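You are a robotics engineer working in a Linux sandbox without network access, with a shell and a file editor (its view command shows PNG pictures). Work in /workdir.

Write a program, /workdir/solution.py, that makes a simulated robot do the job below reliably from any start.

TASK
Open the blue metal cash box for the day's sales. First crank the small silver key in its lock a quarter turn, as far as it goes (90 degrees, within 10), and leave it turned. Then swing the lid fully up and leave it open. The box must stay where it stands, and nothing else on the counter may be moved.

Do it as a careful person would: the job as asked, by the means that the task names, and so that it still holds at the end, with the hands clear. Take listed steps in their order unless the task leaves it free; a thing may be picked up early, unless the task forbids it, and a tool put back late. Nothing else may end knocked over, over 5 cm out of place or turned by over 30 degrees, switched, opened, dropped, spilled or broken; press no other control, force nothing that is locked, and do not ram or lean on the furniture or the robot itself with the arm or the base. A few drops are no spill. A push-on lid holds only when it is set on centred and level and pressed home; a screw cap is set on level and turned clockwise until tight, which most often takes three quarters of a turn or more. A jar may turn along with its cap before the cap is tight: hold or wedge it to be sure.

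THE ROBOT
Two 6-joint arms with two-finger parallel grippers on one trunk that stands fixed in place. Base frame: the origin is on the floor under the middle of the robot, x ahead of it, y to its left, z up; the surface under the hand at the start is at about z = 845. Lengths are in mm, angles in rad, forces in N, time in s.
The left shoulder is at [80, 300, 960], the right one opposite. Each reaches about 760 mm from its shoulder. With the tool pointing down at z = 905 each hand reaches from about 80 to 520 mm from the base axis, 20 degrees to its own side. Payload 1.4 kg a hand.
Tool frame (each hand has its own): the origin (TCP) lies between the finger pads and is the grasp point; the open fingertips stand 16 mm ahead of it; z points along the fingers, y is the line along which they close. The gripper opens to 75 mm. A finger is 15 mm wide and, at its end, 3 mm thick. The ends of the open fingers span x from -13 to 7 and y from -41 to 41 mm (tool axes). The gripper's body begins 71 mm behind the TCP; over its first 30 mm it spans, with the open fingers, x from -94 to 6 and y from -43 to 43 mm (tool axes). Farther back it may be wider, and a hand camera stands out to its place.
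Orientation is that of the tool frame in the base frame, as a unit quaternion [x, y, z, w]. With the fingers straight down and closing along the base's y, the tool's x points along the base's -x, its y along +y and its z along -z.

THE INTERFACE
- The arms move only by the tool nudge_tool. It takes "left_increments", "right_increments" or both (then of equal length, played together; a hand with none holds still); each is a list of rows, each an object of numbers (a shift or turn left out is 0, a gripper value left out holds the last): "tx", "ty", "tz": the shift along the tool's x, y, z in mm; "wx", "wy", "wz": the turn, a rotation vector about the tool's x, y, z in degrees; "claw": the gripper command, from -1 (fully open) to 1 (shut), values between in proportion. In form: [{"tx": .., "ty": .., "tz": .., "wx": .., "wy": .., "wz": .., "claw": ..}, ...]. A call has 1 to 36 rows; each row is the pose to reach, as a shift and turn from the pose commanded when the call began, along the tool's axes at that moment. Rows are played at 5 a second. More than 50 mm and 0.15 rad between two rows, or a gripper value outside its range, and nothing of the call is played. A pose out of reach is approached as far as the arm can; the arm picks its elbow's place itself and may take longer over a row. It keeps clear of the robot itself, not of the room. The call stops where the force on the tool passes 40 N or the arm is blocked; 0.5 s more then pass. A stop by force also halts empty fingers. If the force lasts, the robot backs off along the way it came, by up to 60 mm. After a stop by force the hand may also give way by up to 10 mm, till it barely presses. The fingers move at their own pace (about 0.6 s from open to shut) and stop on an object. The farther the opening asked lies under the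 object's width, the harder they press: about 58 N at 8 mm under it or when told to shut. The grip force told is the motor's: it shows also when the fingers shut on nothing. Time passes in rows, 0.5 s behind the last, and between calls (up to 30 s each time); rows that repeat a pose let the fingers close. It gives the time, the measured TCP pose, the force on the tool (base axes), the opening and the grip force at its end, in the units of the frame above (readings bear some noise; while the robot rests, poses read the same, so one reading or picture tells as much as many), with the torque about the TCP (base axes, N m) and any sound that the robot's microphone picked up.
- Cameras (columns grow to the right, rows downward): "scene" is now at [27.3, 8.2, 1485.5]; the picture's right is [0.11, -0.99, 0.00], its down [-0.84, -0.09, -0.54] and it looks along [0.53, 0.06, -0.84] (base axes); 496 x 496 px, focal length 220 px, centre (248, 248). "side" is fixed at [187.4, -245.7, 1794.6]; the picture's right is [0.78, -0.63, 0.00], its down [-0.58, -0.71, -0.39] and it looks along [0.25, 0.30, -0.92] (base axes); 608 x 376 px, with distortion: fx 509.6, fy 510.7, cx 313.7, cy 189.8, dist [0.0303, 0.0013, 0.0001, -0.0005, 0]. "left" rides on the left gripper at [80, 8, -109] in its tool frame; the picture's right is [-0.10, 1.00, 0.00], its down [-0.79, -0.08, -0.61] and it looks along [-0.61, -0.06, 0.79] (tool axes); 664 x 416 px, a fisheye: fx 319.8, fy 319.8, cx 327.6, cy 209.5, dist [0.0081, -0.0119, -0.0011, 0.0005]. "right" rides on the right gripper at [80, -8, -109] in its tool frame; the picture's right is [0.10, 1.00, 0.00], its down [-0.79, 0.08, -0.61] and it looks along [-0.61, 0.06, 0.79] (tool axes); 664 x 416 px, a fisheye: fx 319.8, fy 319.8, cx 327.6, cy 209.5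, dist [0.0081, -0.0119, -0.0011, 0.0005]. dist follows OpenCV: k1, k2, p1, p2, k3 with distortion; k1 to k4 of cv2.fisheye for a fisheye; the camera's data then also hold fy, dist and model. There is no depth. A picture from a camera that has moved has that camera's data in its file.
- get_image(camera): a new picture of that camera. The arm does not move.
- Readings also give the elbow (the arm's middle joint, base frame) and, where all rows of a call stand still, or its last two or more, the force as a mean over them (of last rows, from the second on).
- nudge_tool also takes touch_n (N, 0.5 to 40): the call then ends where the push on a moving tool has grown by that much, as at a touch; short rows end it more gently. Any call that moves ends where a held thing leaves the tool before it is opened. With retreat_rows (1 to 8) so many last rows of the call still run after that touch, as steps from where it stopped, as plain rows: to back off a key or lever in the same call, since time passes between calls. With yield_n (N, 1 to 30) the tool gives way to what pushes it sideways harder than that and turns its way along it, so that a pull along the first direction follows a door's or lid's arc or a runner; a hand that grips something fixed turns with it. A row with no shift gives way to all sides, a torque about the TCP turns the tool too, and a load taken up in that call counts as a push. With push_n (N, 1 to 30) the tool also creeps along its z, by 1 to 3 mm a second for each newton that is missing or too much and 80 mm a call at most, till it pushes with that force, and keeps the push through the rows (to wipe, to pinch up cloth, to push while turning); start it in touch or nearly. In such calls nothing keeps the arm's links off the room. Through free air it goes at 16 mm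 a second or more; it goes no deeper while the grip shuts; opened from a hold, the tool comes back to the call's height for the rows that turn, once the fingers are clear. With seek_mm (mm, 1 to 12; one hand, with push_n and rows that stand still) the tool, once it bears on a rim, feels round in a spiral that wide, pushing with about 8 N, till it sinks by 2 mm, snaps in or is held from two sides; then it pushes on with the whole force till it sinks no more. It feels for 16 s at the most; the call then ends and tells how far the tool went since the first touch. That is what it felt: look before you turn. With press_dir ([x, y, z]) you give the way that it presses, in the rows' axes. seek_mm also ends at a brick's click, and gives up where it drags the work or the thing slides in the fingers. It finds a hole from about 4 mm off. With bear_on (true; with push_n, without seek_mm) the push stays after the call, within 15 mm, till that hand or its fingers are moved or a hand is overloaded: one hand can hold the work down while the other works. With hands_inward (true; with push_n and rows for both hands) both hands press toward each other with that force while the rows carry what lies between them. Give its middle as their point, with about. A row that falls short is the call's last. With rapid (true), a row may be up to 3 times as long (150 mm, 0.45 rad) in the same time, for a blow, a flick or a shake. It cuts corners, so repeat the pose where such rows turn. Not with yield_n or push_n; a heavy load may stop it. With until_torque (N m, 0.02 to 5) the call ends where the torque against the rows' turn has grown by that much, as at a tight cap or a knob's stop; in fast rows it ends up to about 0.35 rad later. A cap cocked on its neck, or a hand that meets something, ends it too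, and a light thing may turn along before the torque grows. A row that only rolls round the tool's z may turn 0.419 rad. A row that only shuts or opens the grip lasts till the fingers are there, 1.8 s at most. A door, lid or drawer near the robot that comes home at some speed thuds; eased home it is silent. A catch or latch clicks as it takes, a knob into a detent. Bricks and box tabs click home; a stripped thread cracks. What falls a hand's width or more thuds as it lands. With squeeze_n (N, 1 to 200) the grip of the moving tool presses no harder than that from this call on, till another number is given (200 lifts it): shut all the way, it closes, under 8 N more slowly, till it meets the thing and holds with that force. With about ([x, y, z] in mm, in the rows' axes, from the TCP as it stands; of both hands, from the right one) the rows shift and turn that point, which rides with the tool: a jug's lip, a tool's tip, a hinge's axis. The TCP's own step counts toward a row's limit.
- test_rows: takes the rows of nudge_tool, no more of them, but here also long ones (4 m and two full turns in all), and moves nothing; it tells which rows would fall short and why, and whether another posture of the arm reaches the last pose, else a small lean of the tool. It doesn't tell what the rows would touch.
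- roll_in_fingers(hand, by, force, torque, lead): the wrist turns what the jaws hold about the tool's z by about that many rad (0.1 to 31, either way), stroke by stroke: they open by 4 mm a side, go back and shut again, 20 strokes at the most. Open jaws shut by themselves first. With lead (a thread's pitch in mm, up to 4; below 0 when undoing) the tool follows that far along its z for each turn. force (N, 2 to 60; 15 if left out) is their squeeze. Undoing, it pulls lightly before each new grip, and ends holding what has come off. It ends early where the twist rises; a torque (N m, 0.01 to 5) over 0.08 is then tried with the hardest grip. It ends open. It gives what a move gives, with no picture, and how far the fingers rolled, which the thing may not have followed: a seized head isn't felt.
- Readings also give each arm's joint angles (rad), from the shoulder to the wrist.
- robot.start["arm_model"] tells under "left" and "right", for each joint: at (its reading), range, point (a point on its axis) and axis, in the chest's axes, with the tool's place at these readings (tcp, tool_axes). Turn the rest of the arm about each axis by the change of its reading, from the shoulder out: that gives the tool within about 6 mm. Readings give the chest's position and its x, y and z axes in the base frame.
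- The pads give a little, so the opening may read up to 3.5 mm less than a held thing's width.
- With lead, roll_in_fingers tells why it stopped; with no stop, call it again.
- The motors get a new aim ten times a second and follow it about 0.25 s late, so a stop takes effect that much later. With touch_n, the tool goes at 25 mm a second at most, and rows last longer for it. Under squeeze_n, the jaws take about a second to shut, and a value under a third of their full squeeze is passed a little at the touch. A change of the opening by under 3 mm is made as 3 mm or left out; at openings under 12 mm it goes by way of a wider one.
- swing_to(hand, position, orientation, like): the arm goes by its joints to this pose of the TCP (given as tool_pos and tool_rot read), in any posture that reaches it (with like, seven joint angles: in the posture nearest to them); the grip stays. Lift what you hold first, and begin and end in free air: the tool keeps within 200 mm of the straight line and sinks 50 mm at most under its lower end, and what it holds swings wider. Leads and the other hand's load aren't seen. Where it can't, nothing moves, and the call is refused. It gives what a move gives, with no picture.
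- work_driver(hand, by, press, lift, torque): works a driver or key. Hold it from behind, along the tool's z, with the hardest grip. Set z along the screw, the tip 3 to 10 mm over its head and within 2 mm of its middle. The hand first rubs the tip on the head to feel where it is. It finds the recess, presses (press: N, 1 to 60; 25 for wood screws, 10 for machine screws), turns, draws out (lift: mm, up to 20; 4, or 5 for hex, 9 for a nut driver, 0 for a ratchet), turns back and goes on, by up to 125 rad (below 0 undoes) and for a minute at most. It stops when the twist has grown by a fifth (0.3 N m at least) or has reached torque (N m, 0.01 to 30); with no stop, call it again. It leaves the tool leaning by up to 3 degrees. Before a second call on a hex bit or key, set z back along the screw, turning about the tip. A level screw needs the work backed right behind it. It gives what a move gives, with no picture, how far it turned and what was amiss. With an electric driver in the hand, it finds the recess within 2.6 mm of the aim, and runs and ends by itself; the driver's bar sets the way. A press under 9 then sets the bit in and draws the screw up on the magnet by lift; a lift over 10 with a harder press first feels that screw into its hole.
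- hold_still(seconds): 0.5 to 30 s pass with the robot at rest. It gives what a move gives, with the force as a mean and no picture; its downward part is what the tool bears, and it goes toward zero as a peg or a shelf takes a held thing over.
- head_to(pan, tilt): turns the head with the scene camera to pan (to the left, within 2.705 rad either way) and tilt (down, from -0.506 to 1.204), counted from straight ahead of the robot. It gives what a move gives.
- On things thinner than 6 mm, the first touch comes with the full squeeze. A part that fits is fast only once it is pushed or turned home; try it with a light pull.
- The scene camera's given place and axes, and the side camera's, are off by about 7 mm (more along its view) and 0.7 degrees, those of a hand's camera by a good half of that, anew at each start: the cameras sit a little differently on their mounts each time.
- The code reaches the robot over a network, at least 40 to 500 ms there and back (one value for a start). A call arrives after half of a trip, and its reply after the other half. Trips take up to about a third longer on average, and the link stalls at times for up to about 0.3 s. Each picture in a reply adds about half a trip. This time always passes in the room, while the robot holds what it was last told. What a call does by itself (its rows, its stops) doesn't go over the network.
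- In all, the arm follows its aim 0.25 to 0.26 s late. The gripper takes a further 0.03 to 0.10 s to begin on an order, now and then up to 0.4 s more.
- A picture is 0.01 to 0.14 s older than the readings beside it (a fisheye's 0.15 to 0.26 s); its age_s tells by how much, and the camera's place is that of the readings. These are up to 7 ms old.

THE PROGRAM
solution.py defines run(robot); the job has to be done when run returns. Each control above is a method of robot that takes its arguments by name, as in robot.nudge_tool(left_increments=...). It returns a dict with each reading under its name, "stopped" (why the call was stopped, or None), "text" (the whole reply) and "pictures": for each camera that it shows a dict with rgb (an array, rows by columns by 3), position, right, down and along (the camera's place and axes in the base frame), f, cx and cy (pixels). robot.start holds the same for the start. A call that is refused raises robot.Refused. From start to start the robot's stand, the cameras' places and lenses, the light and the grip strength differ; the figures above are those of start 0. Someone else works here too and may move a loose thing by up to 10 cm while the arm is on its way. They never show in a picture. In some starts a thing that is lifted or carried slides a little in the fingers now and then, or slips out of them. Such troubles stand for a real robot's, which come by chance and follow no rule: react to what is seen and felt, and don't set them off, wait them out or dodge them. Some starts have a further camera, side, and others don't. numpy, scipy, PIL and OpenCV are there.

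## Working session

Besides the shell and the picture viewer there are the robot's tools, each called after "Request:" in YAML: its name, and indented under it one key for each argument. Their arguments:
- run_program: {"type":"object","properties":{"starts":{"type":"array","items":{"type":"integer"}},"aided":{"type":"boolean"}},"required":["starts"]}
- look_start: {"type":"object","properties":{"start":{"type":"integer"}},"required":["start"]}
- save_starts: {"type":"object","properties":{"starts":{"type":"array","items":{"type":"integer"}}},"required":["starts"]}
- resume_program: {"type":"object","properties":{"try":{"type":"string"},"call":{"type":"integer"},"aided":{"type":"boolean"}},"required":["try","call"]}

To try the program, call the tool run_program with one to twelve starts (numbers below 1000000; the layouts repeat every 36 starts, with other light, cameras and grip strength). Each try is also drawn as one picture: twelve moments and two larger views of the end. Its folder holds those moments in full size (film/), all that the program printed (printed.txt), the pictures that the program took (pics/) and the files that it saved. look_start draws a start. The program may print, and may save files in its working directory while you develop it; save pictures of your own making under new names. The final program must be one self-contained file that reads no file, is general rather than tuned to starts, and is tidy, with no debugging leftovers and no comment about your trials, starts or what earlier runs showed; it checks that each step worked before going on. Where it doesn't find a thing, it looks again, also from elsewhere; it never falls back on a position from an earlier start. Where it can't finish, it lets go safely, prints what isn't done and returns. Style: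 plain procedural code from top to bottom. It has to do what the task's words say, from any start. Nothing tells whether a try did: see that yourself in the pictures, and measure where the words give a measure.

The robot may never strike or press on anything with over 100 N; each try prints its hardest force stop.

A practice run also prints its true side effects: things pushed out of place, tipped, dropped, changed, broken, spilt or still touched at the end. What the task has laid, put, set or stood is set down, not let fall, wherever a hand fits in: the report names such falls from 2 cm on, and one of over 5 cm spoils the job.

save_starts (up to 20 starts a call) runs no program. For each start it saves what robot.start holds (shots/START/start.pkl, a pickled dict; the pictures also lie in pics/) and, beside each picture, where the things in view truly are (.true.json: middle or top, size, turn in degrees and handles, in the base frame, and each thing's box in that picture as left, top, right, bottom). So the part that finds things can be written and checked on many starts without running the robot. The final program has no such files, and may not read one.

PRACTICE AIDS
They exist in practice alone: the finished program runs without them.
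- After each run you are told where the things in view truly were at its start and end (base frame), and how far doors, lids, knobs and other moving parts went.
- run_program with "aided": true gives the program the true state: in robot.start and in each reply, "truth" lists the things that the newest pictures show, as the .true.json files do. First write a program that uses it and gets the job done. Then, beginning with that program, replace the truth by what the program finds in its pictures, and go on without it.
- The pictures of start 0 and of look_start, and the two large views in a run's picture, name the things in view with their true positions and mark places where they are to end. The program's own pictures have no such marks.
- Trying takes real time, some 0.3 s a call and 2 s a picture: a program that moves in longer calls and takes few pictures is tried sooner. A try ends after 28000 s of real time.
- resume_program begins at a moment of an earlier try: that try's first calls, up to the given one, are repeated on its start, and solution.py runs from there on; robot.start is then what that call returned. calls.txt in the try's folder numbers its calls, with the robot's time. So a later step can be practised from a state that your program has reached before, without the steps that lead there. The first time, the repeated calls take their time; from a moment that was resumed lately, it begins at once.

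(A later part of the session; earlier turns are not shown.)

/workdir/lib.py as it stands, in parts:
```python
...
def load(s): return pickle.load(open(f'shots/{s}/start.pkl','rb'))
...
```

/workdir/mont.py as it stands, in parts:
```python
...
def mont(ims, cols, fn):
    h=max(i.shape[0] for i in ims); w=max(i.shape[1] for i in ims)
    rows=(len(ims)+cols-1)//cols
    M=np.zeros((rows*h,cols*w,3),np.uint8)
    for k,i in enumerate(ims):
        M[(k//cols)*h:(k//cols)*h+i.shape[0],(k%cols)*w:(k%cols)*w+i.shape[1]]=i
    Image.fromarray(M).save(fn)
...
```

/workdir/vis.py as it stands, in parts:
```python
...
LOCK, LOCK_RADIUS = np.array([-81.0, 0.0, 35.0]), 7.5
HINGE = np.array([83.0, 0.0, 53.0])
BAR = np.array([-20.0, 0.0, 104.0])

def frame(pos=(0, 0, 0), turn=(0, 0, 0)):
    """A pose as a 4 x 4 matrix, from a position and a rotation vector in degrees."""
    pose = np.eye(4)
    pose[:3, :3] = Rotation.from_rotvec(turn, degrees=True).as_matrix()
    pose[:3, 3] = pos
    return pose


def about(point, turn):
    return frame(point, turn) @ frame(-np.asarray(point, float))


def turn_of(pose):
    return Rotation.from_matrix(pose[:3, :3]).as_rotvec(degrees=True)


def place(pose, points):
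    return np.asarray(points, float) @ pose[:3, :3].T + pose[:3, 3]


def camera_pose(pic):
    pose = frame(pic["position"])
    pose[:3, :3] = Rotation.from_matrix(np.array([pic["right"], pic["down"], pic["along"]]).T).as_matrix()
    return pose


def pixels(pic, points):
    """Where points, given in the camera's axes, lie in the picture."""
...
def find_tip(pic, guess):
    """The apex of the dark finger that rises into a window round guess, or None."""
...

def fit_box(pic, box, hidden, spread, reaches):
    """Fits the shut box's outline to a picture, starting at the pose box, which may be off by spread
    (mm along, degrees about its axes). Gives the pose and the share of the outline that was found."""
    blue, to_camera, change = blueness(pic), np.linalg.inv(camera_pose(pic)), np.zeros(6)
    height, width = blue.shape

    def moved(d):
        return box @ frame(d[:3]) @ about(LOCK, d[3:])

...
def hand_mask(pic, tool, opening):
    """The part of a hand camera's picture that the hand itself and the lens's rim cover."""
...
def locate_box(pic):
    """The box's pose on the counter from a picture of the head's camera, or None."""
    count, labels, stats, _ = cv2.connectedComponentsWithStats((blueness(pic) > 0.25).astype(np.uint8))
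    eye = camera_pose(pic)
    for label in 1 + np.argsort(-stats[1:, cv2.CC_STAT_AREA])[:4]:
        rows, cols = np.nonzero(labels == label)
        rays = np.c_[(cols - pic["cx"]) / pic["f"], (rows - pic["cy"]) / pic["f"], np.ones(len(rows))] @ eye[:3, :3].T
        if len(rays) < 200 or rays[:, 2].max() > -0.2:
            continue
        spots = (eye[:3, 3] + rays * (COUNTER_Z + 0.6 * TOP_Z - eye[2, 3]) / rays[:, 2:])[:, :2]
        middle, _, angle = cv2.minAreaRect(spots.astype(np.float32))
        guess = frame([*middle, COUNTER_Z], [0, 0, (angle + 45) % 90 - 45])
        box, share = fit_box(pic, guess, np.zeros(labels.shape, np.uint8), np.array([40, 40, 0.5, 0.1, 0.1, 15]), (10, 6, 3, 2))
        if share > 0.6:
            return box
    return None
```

```bash
cd /workdir; python3 - <<'E'
s=open('vis.py').read()
s=s.replace("def fit_box(pic, box, hidden, spread, reaches):","def fit_box(pic, box, hidden, pivot, spread, reaches):").replace("about(LOCK, d[3:])","about(pivot, d[3:])")
s=s.replace("np.zeros(labels.shape, np.uint8), np.array","np.zeros(labels.shape, np.uint8), (0, 0, 0), np.array")
s=s.replace("BAR = np.array([-20.0, 0.0, 104.0])","BAR = np.array([-20.0, 0.0, 103.0])\nFINGERTIP = np.array([6.5, 1.7, 15.5])")
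open('vis.py','w').write(s)
E
cat > arm.py <<'E'


def read_pose(rig, hand):
    pose = frame(rig["now"][hand + "_tool_pos"])
    pose[:3, :3] = Rotation.from_quat(rig["now"][hand + "_tool_rot"]).as_matrix()
    return pose


def in_box(rig, hand, pose):
    """A pose as the arm reads it, turned into the true pose in the box's frame."""
    pose = np.linalg.inv(rig["box"]) @ pose
    error = rig["error"][hand]
    pose[:3, :3] = error[:3, :3] @ pose[:3, :3]
    pose[:3, 3] += error[:3, 3]
    return pose


def as_read(rig, hand, pose):
    """The reading at which the hand truly has this pose in the box's frame."""
    pose, error = pose.copy(), rig["error"][hand]
    pose[:3, :3] = error[:3, :3].T @ pose[:3, :3]
    pose[:3, 3] -= error[:3, 3]
    return rig["box"] @ pose


def true_pose(rig, hand):
    return in_box(rig, hand, read_pose(rig, hand))


def forward(model, joints):
    pose = np.eye(4)
    for point, axis, angle, rest in zip(model["point"], model["axis"], joints, model["at"]):
        pose = pose @ about(point, np.degrees(angle - rest) * np.array(axis))
    tool = frame(model["tcp"])
    tool[:3, :3] = np.array(model["tool_axes"]).T
    return pose @ tool


def within_reach(rig, hand, goals):
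    """For each goal the nearest pose that the joints allow; the tool leans before it leaves its place or roll."""
    model = rig["robot"].start["arm_model"][hand]
    limits = np.array(model["range"])
    free = limits[:, 0] < limits[:, 1]
    low, high = limits[free, 0] + 0.08, limits[free, 1] - 0.08
    joints, chest, poses = np.array(rig["now"][hand + "_joint angles"]), frame(rig["now"]["chest position"]), []
    for goal in goals:
        def cost(values):
            joints[free] = values
            gap = np.linalg.inv(goal) @ chest @ forward(model, joints)
            return np.r_[gap[:3, 3], turn_of(gap) * [0.2, 0.2, 1.0]]

        joints[free] = least_squares(cost, np.clip(joints[free], low + 1e-3, high - 1e-3), bounds=(low, high), ftol=1e-3, xtol=1e-4, max_nfev=20).x
        poses.append(chest @ forward(model, joints))
    return poses


def between(start, goal, step, turn_step):
    turn = turn_of(goal @ np.linalg.inv(start))
    shift = goal[:3, 3] - start[:3, 3]
    count = int(np.ceil(max(np.linalg.norm(shift) / step, np.linalg.norm(turn) / turn_step, 1e-3)))
    return [frame(shift * k / count) @ about(start[:3, 3], turn * k / count) @ start for k in range(1, count + 1)]


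def move(rig, hand, goals, opening=None, step=30.0, turn_step=7.0, rest=0, **options):
    """Leads the hand through poses (as read), in rows of at most step mm. False if the robot stopped it."""
    path = [rig["aim"][hand]]
    for goal in goals:
        path += between(path[-1], goal, step, turn_step)
    path = path[1:] + [path[-1]] * rest
    for first in range(0, len(path), 36):
        rows = []
        for pose in path[first:first + 36]:
            change = np.linalg.inv(rig["aim"][hand]) @ pose
            rows.append(dict(zip(("tx", "ty", "tz", "wx", "wy", "wz"), np.r_[change[:3, 3], turn_of(change)].tolist())))
            if opening is not None:
                rows[-1]["claw"] = 1 - 2 * opening / 75.0
        rig["now"] = rig["robot"].nudge_tool(**{hand + "_increments": rows}, **options)
        rig["aim"][hand] = read_pose(rig, hand) if rig["now"]["stopped"] else pose
        if rig["now"]["stopped"]:
            return False
    return True


def go(rig, hand, goals, **options):
    """Like move, for true poses in the box's frame."""
    return move(rig, hand, within_reach(rig, hand, [as_read(rig, hand, goal) for goal in goals]), **options)


def set_grip(rig, hand, opening, **options):
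    move(rig, hand, [rig["aim"][hand]], opening, rest=1, **options)
    return rig["now"][hand + "_opening"]


def hand_picture(rig, hand):
    pic = dict(rig["robot"].get_image(camera=hand)["pictures"][hand])
    pic["position"] = place(camera_pose(pic), rig["mount"][hand])
    return pic


def calibrate_camera(rig, hand):
    """Finds from the fingertips how far the hand's camera sits off its given place."""
    pic = hand_picture(rig, hand)
    across = rig["now"][hand + "_opening"] / 2 + FINGERTIP[1]
    tips = place(np.linalg.inv(camera_pose(pic)) @ read_pose(rig, hand), [[FINGERTIP[0], side * across, FINGERTIP[2]] for side in (-1, 1)])
    seen = [find_tip(pic, guess) for guess in pixels(pic, tips)]
    if any(tip is None for tip in seen):
        return False
    fit = least_squares(lambda d: np.r_[(pixels(pic, tips - d) - seen).ravel() / 0.4, d / 4], np.zeros(3))
    if np.abs(fit.fun).max() > 4:
        return False
    rig["mount"][hand] = rig["mount"][hand] + fit.x
    return True


def sight_box(rig, hand, rough=False):
    """Takes a picture with the hand's camera and learns from the shut box where the hand truly is."""
    pic, read, believed = hand_picture(rig, hand), read_pose(rig, hand), true_pose(rig, hand)
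    spread, reaches = ([25, 25, 25, 6, 6, 6], (60, 40, 25, 12, 6, 3)) if rough else ([6, 6, 6, 2, 1.5, 2], (24, 12, 6, 3))
    hidden = hand_mask(pic, read, rig["now"][hand + "_opening"])
    box, share = fit_box(pic, read @ np.linalg.inv(believed), hidden, believed[:3, 3], np.array(spread, float), reaches)
    if share < 0.55:
        return False
    true, nominal = np.linalg.inv(box) @ read, np.linalg.inv(rig["box"]) @ read
    rig["error"][hand] = frame(true[:3, 3] - nominal[:3, 3], turn_of(true @ np.linalg.inv(nominal)))
    return True


def trim(rig, hand, goal, gain=1.0):
    """Shifts the command by what the hand still lacks of a true pose."""
    wanted, read, aim = within_reach(rig, hand, [as_read(rig, hand, goal)])[0], read_pose(rig, hand), rig["aim"][hand]
    shift, turn = gain * (wanted[:3, 3] - read[:3, 3]), gain * turn_of(wanted @ np.linalg.inv(read))
    return move(rig, hand, [frame(shift) @ about(aim[:3, 3], turn) @ aim], step=8, rest=1)


def facing(pos, pitch):
    """A tool pose that points at the box, pitch degrees downward, with the fingers closing sideways."""
    return frame(pos, [0, 90 + pitch, 0])


def new_rig(robot):
    rig = {"robot": robot, "now": robot.start, "box": None}
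    hands = ("left", "right")
    rig["aim"] = {hand: read_pose(rig, hand) for hand in hands}
    rig["error"] = {hand: np.eye(4) for hand in hands}
    rig["mount"] = {hand: np.zeros(3) for hand in hands}
    return rig
E
cat > dev.py <<'E'


import pickle, copy, sys, traceback
np.set_printoptions(precision=1, suppress=True, linewidth=200)
LOG, TXT, RIG = [], [], []
def say(*a): TXT.append(' '.join(str(x) for x in a))
_new_rig, _run, _move, _sight = new_rig, run, move, sight_box
def new_rig(robot):
    RIG.append(_new_rig(robot)); return RIG[-1]
def truth_now(r):
    t = r.get('truth')
    if t is None: return ''
    t = {x['name']: x for x in (t['things'] if isinstance(t, dict) else t)}
    return ' '.join(f"{k[9:] or 'box'}={t[k].get('now', t[k]['centre'])}" for k in ['cash box key', 'cash box lid', 'cash box'] if k in t)
def move(rig, hand, goals, *a, **k):
    ok = _move(rig, hand, goals, *a, **k); r = rig['now']; f = sys._getframe(1); names = []
    while f and f.f_code.co_name != 'run': names.append(f.f_code.co_name); f = f.f_back
    gap = rig['aim'][hand][:3, 3] - read_pose(rig, hand)[:3, 3]
    true = true_pose(rig, hand)[:3, 3] if rig['box'] is not None else ''
    say(f"#{r['_n']} {r['clock']} {'<'.join(names[:3])} {hand[0]} true", true, 'lag', gap, turn_of(rig['aim'][hand] @ np.linalg.inv(read_pose(rig, hand))), 'F', np.array(r[hand + '_ft_force']), 'T', r[hand + '_wrist_torque'], 'o', r[hand + '_opening'], r[hand + '_grasp_force'], 'q', np.degrees(r[hand + '_joint angles'])[[0, 1, 3, 4, 5, 6]].round().astype(int), r['stopped'] or '', *[l for l in r['text'].split('\n') if 'sound' in l or 'hear' in l or 'short' in l])
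    return ok
def sight_box(rig, hand, *a, **k):
    ok = _sight(rig, hand, *a, **k); T = true_pose(rig, hand); e = rig['error'][hand]
    LOG[-1][2]['after'] = {n: copy.deepcopy(rig[n]) for n in ['box', 'error', 'mount']}
    say('   sight', hand[0], ok, 'true', T[:3, 3], 'z', np.degrees(np.arcsin(T[:3, 2][1:])), 'roll', np.degrees(np.arctan2(T[2, 1], T[1, 1])).round(1), 'err', e[:3, 3], turn_of(e), truth_now(LOG[-1][1]))
    return ok
class Proxy:
    def __init__(s, robot): s._r = robot; s.start = robot.start; s.Refused = robot.Refused; s.n = 0
    def __getattr__(s, name):
        def call(**k):
            r = dict(getattr(s._r, name)(**k)); s.n += 1; r['_n'] = s.n
            st = {n: copy.deepcopy(RIG[-1][n]) for n in ['box', 'error', 'mount', 'aim']} if RIG else {}
            LOG.append((f'{s.n}:{sys._getframe(2).f_code.co_name}', r, dict(st, call=name, args=k))); return r
        return call
def peek(rig, *cams):
    for c in cams or ['scene']:
        r = rig['robot'].get_image(camera=c)
    say('   peek', truth_now(r))
def run(robot):
    try: _run(Proxy(robot))
    except Exception:
        say(traceback.format_exc()); raise
    finally:
        open('log.txt', 'w').write('\n'.join(TXT) + '\n'); pickle.dump(LOG, open('log.pkl', 'wb')); pickle.dump(robot.start, open('start.pkl', 'wb'))
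E
cat > job.py <<'E'


def at_bar(lid, pitch, back=0.0, heading=15.0):
    p, g = np.radians([pitch, heading])
    z = np.array([np.cos(p) * np.cos(g), np.sin(g), -np.sin(p) * np.cos(g)])
    y = -np.array([np.sin(p), 0, np.cos(p)])
    pose = frame(place(about(HINGE, [0, lid, 0]), BAR) - (5 + back) * z)
    pose[:3, :3] = np.c_[np.cross(y, z), y, z]
    return pose


def run(robot):
    rig = new_rig(robot)
    rig["box"] = locate_box(robot.start["pictures"]["scene"])
    for hand in ("left", "right"):
        move(rig, hand, [frame([-10, 0, 110]) @ rig["aim"][hand]], rest=1)
        say(calibrate_camera(rig, hand), rig["mount"][hand])
    h = "left"
    go(rig, h, [facing([-150, 150, 155], 60), facing([-150, 0, 135], 50)], rest=1)
    sight_box(rig, h, True)
    go(rig, h, [facing([-145, 0, 75], 25)], opening=24, rest=1)
    sight_box(rig, h)
    go(rig, h, [facing([-138, 0, 36], 6)], rest=1)
    sight_box(rig, h)
    go(rig, h, [facing([-106, 0, 36], 6)], step=10, rest=1)
    sight_box(rig, h)
    for _ in range(2):
        trim(rig, h, facing([-106, 0, 36], 6), 0.8)
        sight_box(rig, h)
    set_grip(rig, h, 0, squeeze_n=30)
    sight_box(rig, h)
    held = true_pose(rig, h)
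    for a in (20, 40, 60, 80, 90, 100):
        go(rig, h, [about(LOCK, [a - 10, 0, 0]) @ held, about(LOCK, [a, 0, 0]) @ held][a > 80:], turn_step=5, rest=1)
        sight_box(rig, h)
        peek(rig)
    go(rig, h, [about(LOCK, [90, 0, 0]) @ held], turn_step=5, rest=1)
    set_grip(rig, h, 14)
    sight_box(rig, h)
    go(rig, h, [frame([-32, 0, 0]) @ about(LOCK, [90, 0, 0]) @ held], step=10, rest=1)
    sight_box(rig, h)
    go(rig, h, [frame([-35, 0, 20]) @ about(LOCK, [45, 0, 0]) @ held, facing([-145, 0, 80], 25)], opening=40, rest=1)
    sight_box(rig, h)
    go(rig, h, [facing([-160, 150, 120], 25)], rest=1)
    h = "right"
    go(rig, h, [frame([0, -100, 40]) @ at_bar(0, 55, 70), at_bar(0, 55, 70)], opening=20, rest=1)
    sight_box(rig, h, True)
    go(rig, h, [at_bar(0, 55, 25)], step=15, rest=1)
    sight_box(rig, h)
    go(rig, h, [at_bar(0, 55)], step=10, rest=1)
    sight_box(rig, h)
    set_grip(rig, h, 0, squeeze_n=25)
    sight_box(rig, h)
    for a in (10, 20, 30):
        go(rig, h, [at_bar(a - 5, 55 + a / 6), at_bar(a, 55 + a / 6)], step=10, rest=1)
        peek(rig, "right", "left", "scene")
    set_grip(rig, h, 20)
    go(rig, h, [at_bar(30, 60, 30)], step=10, rest=4)
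    peek(rig, "right", "left", "scene")
E
cat vis.py arm.py job.py dev.py > solution.py
```

```text
(no output)
```

Request:
run_program:
  starts: [4]
  aided: true

```text
start 4: the program ran to its end; ended at 65 s after 69 calls; force stops 0; side effects: none; picture: runs/005_start4/film.png
truly, at the start (base frame, mm): cash box key middle [381.0, 0.0, 885.0], turned to -0.0 degrees (shut 0.0, open 90.0); cash box lid middle [468.0, 0.0, 920.0], turned to -0.0 degrees (shut 0.0, open 100.0); soy sauce bottle middle [630.0, -315.0, 942.0], turned -160.0 degrees; fish sauce bottle middle [640.0, -230.0, 930.0], turned -50.0 degrees; credit slip middle [650.0, 322.0, 846.0], its own corners [[585.0, 286.0, 845.0], [712.0, 282.0, 845.0], [715.0, 358.0, 845.0], [588.0, 362.0, 845.0]], 100% lying open; empty refill bottle middle [650.0, 225.0, 942.0], turned -90.0 degrees; soy sauce bottle middle [645.0, -400.0, 942.0], turned 70.0 degrees; soy sauce cap middle [630.0, -315.0, 1033.0], turned -160.0 degrees; fish sauce cap middle [640.0, -230.0, 1011.0], turned -50.0 degrees; kitchen scale tare button middle [619.0, -105.0, 864.0], slid to -0.0 (shut 0.0, open 2.0); soy sauce bottle middle [635.0, -480.0, 942.0], turned 25.0 degrees; coin middle [680.0, 400.0, 846.0], turned -40.0 degrees; refill bottle cap middle [650.0, 225.0, 1033.0], turned -90.0 degrees; soy sauce cap middle [645.0, -400.0, 1033.0], turned 70.0 degrees; cash box middle [468.0, 0.0, 873.0], turned -90.0 degrees; soy sauce cap middle [635.0, -480.0, 1033.0], turned 25.0 degrees
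truly, at the end (base frame, mm): cash box key middle [382.0, -2.0, 882.0], turned to 64.7 degrees (shut 0.0, open 90.0); cash box lid middle [468.0, 1.0, 920.0], turned to -0.0 degrees (shut 0.0, open 100.0); cash box middle [468.0, 1.0, 873.0], turned -91.0 degrees; kitchen scale tare button middle [619.0, -105.0, 864.0], slid to -0.0 (shut 0.0, open 2.0); fish sauce cap middle [640.0, -230.0, 1011.0], turned -50.0 degrees; kitchen scale middle [705.0, -50.0, 854.0], turned -90.0 degrees; refill bottle cap middle [650.0, 225.0, 1033.0], turned -90.0 degrees; fish sauce bottle middle [640.0, -230.0, 930.0], turned -50.0 degrees; empty refill bottle middle [650.0, 225.0, 942.0], turned -90.0 degrees; rice scoop middle [720.0, 110.0, 866.0], turned 2.0 degrees; soy sauce cap middle [630.0, -315.0, 1033.0], turned -160.0 degrees; soy sauce bottle middle [630.0, -315.0, 942.0], turned -160.0 degrees; credit slip middle [650.0, 322.0, 846.0], its own corners [[585.0, 286.0, 845.0], [712.0, 282.0, 845.0], [715.0, 358.0, 845.0], [588.0, 362.0, 845.0]], 100% lying open; sponge middle [810.0, -185.0, 861.0]; left counter cupboard door middle [389.0, 94.0, 483.0], turned to 0.0 degrees (shut 0.0, open 108.0); tuna can middle [760.0, -295.0, 893.0], turned -165.0 degrees
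truly, parts that move: cash box key turns from 0 (shut) to 90 (open) degrees: -0 at the start, -0 to 73.2 on the way, 64.7 at the end; cash box lid turns from 0 (shut) to 100 (open) degrees: -0 at the start, -0 to 18.7 on the way, -0 at the end; kitchen scale tare button slides from 0 (shut) to 2 (open) mm: -0 at the start, -0 to -0 on the way, -0 at the end; left counter cupboard door turns from 0 (shut) to 108 (open) degrees: 0 at the start, 0 to 0 on the way, 0 at the end
```

```bash
cd /workdir; cut -c1-230 runs/005_start4/log.txt | sed -n '8,80p' | sed 's/  */ /g'
```

```text
 sight l True true [-141.3 -4.5 78.7] z [ 0.9 -25.6] roll -0.9 err [12.3 6.8 -5.2] [4.3 0.3 0.9] key=-0.0 lid=-0.0 box=[468.0, 0.0, 873.0]
#9 11.2 go l true [-136.6 -2.2 39.5] lag [-1.5 2.4 -3.2] [0.9 0.1 0.2] F [ 0.6 -1.1 1.9] T [0.01, 0.02, -0.06] o 24.4 0.0 q [ 70 24 140 -52 158 25] 
 sight l True true [-135.9 -4.2 37.8] z [ 2.1 -8.2] roll -1.6 err [12.9 4.9 -6.9] [3.5 0.3 1.7] key=-0.0 lid=-0.0 box=[468.0, 0.0, 873.0]
#11 13.2 go l true [-108.1 2. 36.4] lag [ 2.1 -2.1 -0.4] [-0.3 -0.1 -0.1] F [-2.6 1.6 1.3] T [0.05, 0.06, 0.02] o 24.4 0.0 q [ 65 28 141 -66 152 14] 
 sight l True true [-110.1 0.3 34.4] z [-0.3 -6.6] roll -0.0 err [11. 3.2 -8.8] [3.1 0.8 1.3] key=-0.0 lid=-0.0 box=[468.0, 0.0, 873.0]
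#13 14.6 trim l true [-106.8 -0.7 34.7] lag [ 2.1 -1.3 0.6] [-0.1 -0.1 0. ] F [-1.9 2.4 2.5] T [-0.02, -0.03, 0.05] o 24.4 0.0 q [ 65 29 141 -68 152 13] 
 sight l True true [-106.8 -1. 34.8] z [-0.2 -6.6] roll -0.4 err [10.9 3. -8.8] [3. 1.3 1.3] key=-0.0 lid=-0.0 box=[468.0, 0.0, 873.0]
#15 16.0 trim l true [-106.3 -0.8 37. ] lag [ 2.3 -0.6 -0.6] [-0. -0.1 0.2] F [-1.5 1.7 2. ] T [0.04, 0.0, 0.0] o 24.4 0.0 q [ 65 29 141 -69 152 12] 
 sight l True true [-106.1 -1.2 37.2] z [-0.3 -6.2] roll -0.1 err [11.2 2.6 -8.5] [3. 1.3 1.4] key=-0.0 lid=-0.0 box=[468.0, 0.0, 873.0]
#17 18.7 set_grip l true [-105.7 -0.9 37.1] lag [ 1.9 -0.9 -0.5] [ 0.2 -0.1 -0. ] F [-2.3 2. 0.6] T [-0.12, 0.03, 0.12] o 2.6 28.5 q [ 65 29 140 -69 152 12] 
 sight l True true [-106.1 -3. 37.2] z [ 0.8 -6.1] roll -0.3 err [10.8 0.5 -8.5] [3.1 1.3 2.2] key=1.0 lid=-0.0 box=[468.0, 1.0, 873.0]
#19 20.7 go l true [-106.9 -4.1 35.8] lag [0.8 0.5 0.2] [ 0.4 -0.1 0.6] F [-0.5 2.5 1.8] T [-0.04, 0.0, 0.09] o 2.6 28.6 q [ 67 32 136 -67 155 -7] 
 sight l True true [-106.2 -2.8 37. ] z [ 2.7 -5.4] roll 19.5 err [11.5 1.8 -7.2] [3.3 1.1 2.6] key=20.4 lid=-0.0 box=[468.0, 1.0, 873.0]
 peek key=20.4 lid=-0.0 box=[468.0, 1.0, 873.0]
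#22 23.2 go l true [-106.1 -2.8 35.6] lag [-0.1 -0.9 -0.9] [ 0.5 -0.1 0.3] F [0.2 1.9 2.3] T [-0.05, 0.08, 0.05] o 2.6 28.5 q [ 68 36 132 -69 158 -28] 
 sight l True true [-106.5 -3.3 36.3] z [ 4.4 -3.9] roll 39.4 err [11. 1.3 -6.6] [3.4 0.7 2.8] key=40.1 lid=-0.0 box=[468.0, 1.0, 873.0]
 peek key=40.1 lid=-0.0 box=[468.0, 1.0, 873.0]
#25 25.7 go l true [-106.5 -2.6 35.1] lag [ 0.4 -0.8 -1.6] [ 0.2 -0. 0.3] F [-0.2 3.2 2.8] T [0.0, 0.03, -0.12] o 2.6 28.7 q [ 69 42 128 -75 160 -51] 
 sight l True true [-108.2 -2.6 34.9] z [ 5.4 -2.2] roll 59.6 err [ 9.3 1.3 -6.7] [3.5 0.6 2.8] key=60.2 lid=-0.0 box=[468.0, 1.0, 873.0]
 peek key=60.2 lid=-0.0 box=[468.0, 1.0, 873.0]
#28 27.9 go l true [-107.3 -1.2 34.3] lag [ 1.1 -1.5 -1.9] [ 7.1 -0.3 0.2] F [-1.6 2.9 2.6] T [-0.04, 0.24, -0.05] o 2.6 28.6 q [ 69 46 126 -80 161 -67] left hand out of reach, approached as far as the arm can: row 4 (row
 sight l True true [-104.7 -4. 35. ] z [ 6.4 -1.5] roll 73.3 err [11.9 -1.5 -6.1] [4.2 1.1 3.2] key=73.1 lid=-0.0 box=[468.0, 1.0, 873.0]
 peek key=73.1 lid=-0.0 box=[468.0, 1.0, 873.0]
#31 29.4 go l true [-104.7 -4. 35. ] lag [-1.4 1.9 -3. ] [16.2 0.6 0. ] F [-1.7 2.2 3.3] T [-0.07, 0.18, -0.21] o 2.6 27.8 q [ 69 46 126 -80 161 -67] left hand out of reach, approached as far as the arm can: row 1 (row
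 sight l True true [-104.5 -4.2 35.1] z [ 6.7 -1.9] roll 73.4 err [12.1 -1.7 -5.9] [4.3 1.5 3.5] key=73.1 lid=-0.0 box=[468.0, 1.0, 873.0]
 peek key=73.1 lid=-0.0 box=[468.0, 1.0, 873.0]
#34 30.9 go l true [-104.5 -4.2 35.1] lag [-1.7 2.7 -3.4] [26. 1.4 -0.4] F [-2.8 3.5 3.1] T [-0.07, 0.17, -0.17] o 2.6 28.0 q [ 69 46 126 -80 161 -67] left hand out of reach, approached as far as the arm can: row 1 (row
 sight l True true [-104.7 -4.2 35.5] z [ 6.9 -2.4] roll 73.4 err [11.9 -1.7 -5.6] [4.3 2. 3.5] key=73.2 lid=-0.0 box=[468.0, 1.0, 873.0]
 peek key=73.2 lid=-0.0 box=[468.0, 1.0, 873.0]
#37 33.0 go l true [-103.8 -4.8 35.9] lag [-2.3 2.7 -3.8] [24.8 1.6 -0.8] F [ 0. -2.2 0. ] T [0.12, 0.33, -0.19] o 2.6 30.3 q [ 69 46 126 -81 162 -60] 
#38 34.2 set_grip l true [-104.1 -5.7 34. ] lag [-2. 3.6 -1.9] [25.7 1.4 -0.7] F [ 0.1 -0.9 -0.5] T [-0.04, -0.02, 0.07] o 13.9 0.1 q [ 69 46 126 -81 162 -58] 
 sight l True true [-107.6 -3.7 34. ] z [ 6.2 -2.4] roll 63.4 err [ 8.4 0.3 -5.5] [3.8 2.3 2.4] key=64.6 lid=-0.0 box=[468.0, 1.0, 873.0]
#40 36.0 go l true [-134.7 -5.1 31.3] lag [-3.4 3.1 0.8] [25.3 1. -0.3] F [ 1.8 -2.5 -1.4] T [-0.03, 0.02, -0.01] o 13.9 0.1 q [ 73 45 128 -77 166 -55] 
 sight l True true [-133.4 -4.4 32.7] z [ 6.9 -2.7] roll 64.2 err [ 9.8 0.9 -4.2] [3.9 1.8 2.4] key=64.7 lid=-0.0 box=[468.0, 1.0, 873.0]
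#42 40.1 go l true [-142.9 13.2 77.7] lag [ -2.2 -13.1 2.3] [25.7 1.8 -0.5] F [ 0.9 -3. -1.4] T [-0.03, -0.06, 0.04] o 39.6 0.0 q [ 61 0 150 -35 135 49] 
 sight l True true [-142.2 13. 71.7] z [ -9.1 -18.8] roll -25.3 err [ 10.5 0.7 -10.2] [4.2 0.9 2.1] key=64.7 lid=-0.0 box=[468.0, 1.0, 873.0]
#44 41.9 go l true [-153.9 107.1 54.8] lag [-5.7 43. 65.2] [25.5 1.5 -0.2] F [-0.4 -4.2 -2.7] T [0.02, 0.01, 0.05] o 39.6 0.0 q [ 49 -18 169 -40 123 43] left hand out of reach, approached as far as the arm can: row 4 (row 4
#45 46.6 go r true [-64.1 -23.1 162.2] lag [2.6 3.7 0.1] [ 0.1 -0.5 -0.2] F [-2.4 -4.5 -1.5] T [-0.01, 0.06, 0.06] o 20.5 0.2 q [ 47 14 92 39 103 -51] 
 sight r True true [-58.6 -32.3 157.2] z [ 13.5 -54.3] roll -91.2 err [ 5.5 -9.1 -5.1] [-1.5 1. -0.6] key=64.7 lid=-0.0 box=[468.0, 1.0, 873.0]
#47 48.5 go r true [-37.6 -9.7 129.5] lag [ 1. 2. -2.7] [0.1 0. 0.3] F [1.3 1.8 1.2] T [-0.05, 0.04, -0.06] o 20.5 0.0 q [ 47 19 92 32 103 -51] 
 sight r True true [-36.9 -9.9 128.6] z [ 14.8 -52.9] roll -90.0 err [ 6.2 -9.3 -5.9] [-1.6 1.6 -0.4] key=64.7 lid=-0.0 box=[468.0, 1.0, 873.0]
#49 50.3 go r true [-24.8 -1.9 110.2] lag [ 2. 0.6 -3.3] [-0.2 0.1 0.1] F [-1.1 -1.4 0.1] T [-0.02, 0.04, -0.03] o 20.5 0.0 q [ 47 23 92 28 103 -52] 
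 sight r True true [-23.9 -0. 109. ] z [ 15.6 -51.8] roll -89.9 err [ 7.1 -7.4 -7.1] [-1.2 1.3 0.1] key=64.7 lid=-0.0 box=[468.0, 1.0, 873.0]
#51 53.0 set_grip r true [-22.2 0.8 109.2] lag [ 0.3 -0.2 -3.5] [-0.4 0.4 0.2] F [-2.5 -2.8 -0.3] T [0.01, -0.1, 0.01] o 5.9 23.9 q [ 47 23 92 27 103 -52] 
 sight r True true [-22.1 1.4 109.1] z [ 15.7 -51.4] roll -89.7 err [ 7.2 -6.8 -7.2] [-1.2 1.3 0.1] key=64.7 lid=-0.0 box=[468.0, 1.0, 873.0]
#53 54.8 go r true [-20. 0.3 112.4] lag [ 7.6 -1.6 11.7] [ 0.1 -2. -0.5] F [-4.2 -2.3 -4.9] T [0.06, -0.11, -0.11] o 5.9 23.0 q [ 46 25 85 35 100 -52] 
 peek key=64.7 lid=1.5 box=[468.0, 1.0, 873.0]
#57 57.1 go r true [-12.4 -0.3 123.6] lag [13.2 -1.2 15.7] [ 0.3 -3. -0.4] F [-5.5 -3.8 -5.5] T [0.11, -0.04, -0.11] o 5.9 23.3 q [ 44 28 77 42 98 -52] 
 peek key=64.7 lid=8.3 box=[468.0, 1.0, 873.0]
#61 59.5 go r true [ 1.1 -0.9 139.4] lag [15.3 -0.5 12.5] [ 0.6 -3.4 -0.1] F [-7.4 -4.1 -5.2] T [0.06, -0.01, -0.13] o 5.9 23.3 q [ 43 32 67 50 97 -52] 
 peek key=64.7 lid=18.7 box=[468.0, 1.0, 873.0]
#65 61.6 set_grip r true [ 2.2 -0.6 139.8] lag [14.2 -0.8 12.1] [ 0.6 -3.2 -0.5] F [-6.3 -3.4 -4.2] T [0.06, -0.02, -0.07] o 20.1 0.6 q [ 43 32 67 50 96 -53] 
#66 63.7 go r true [ -2.1 -8.1 166.2] lag [ 4. -1. 10.8] [ 0.4 -1.7 -0.2] F [-0.2 1.1 -1.4] T [0.08, 0.11, -0.01] o 19.8 0.1 q [ 43 29 65 53 97 -53] heard: thud
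 peek key=64.7 lid=-0.0 box=[468.0, 1.0, 873.0]
```

```bash
cd /workdir; python3 - <<'E'
import pickle
L=pickle.load(open('runs/005_start4/log.pkl','rb'))
for t,r,c in L:
    for l in r['text'].split('\n'):
        if 'reach' in l: print(t,l,r['stopped'],[k for k in r if 'reach' in k or 'short' in k])
from tl import *
ims=[]
for t,r,c in L:
    for n,p in r.get('pictures',{}).items():
        if r['_n'] in (16,23,29,41,43,46,50,62,64):
            im=p['rgb'].copy(); cv2.putText(im,t+' '+n,(5,15),0,0.5,(0,255,0)); ims.append(im[:416])
mont(ims,3,'z.png')
E
```

```text
28:move left hand out of reach, approached as far as the arm can: row 4 (row 4: the arm would meet the robot's body; short by 1.0 mm and 0.122 rad) None ['left hand out of reach, approached as far as the arm can']
31:move left hand out of reach, approached as far as the arm can: row 1 (row 1: the arm would meet the robot's body; short by 2.0 mm and 0.087 rad) None ['left hand out of reach, approached as far as the arm can']
34:move left hand out of reach, approached as far as the arm can: row 1 (row 1: the arm would meet the robot's body; short by 0.0 mm and 0.087 rad) None ['left hand out of reach, approached as far as the arm can']
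44:move left hand out of reach, approached as far as the arm can: row 4 (row 4: the arm would meet the robot's body; short by 11.0 mm and 0.0 rad) None ['left hand out of reach, approached as far as the arm can']
```

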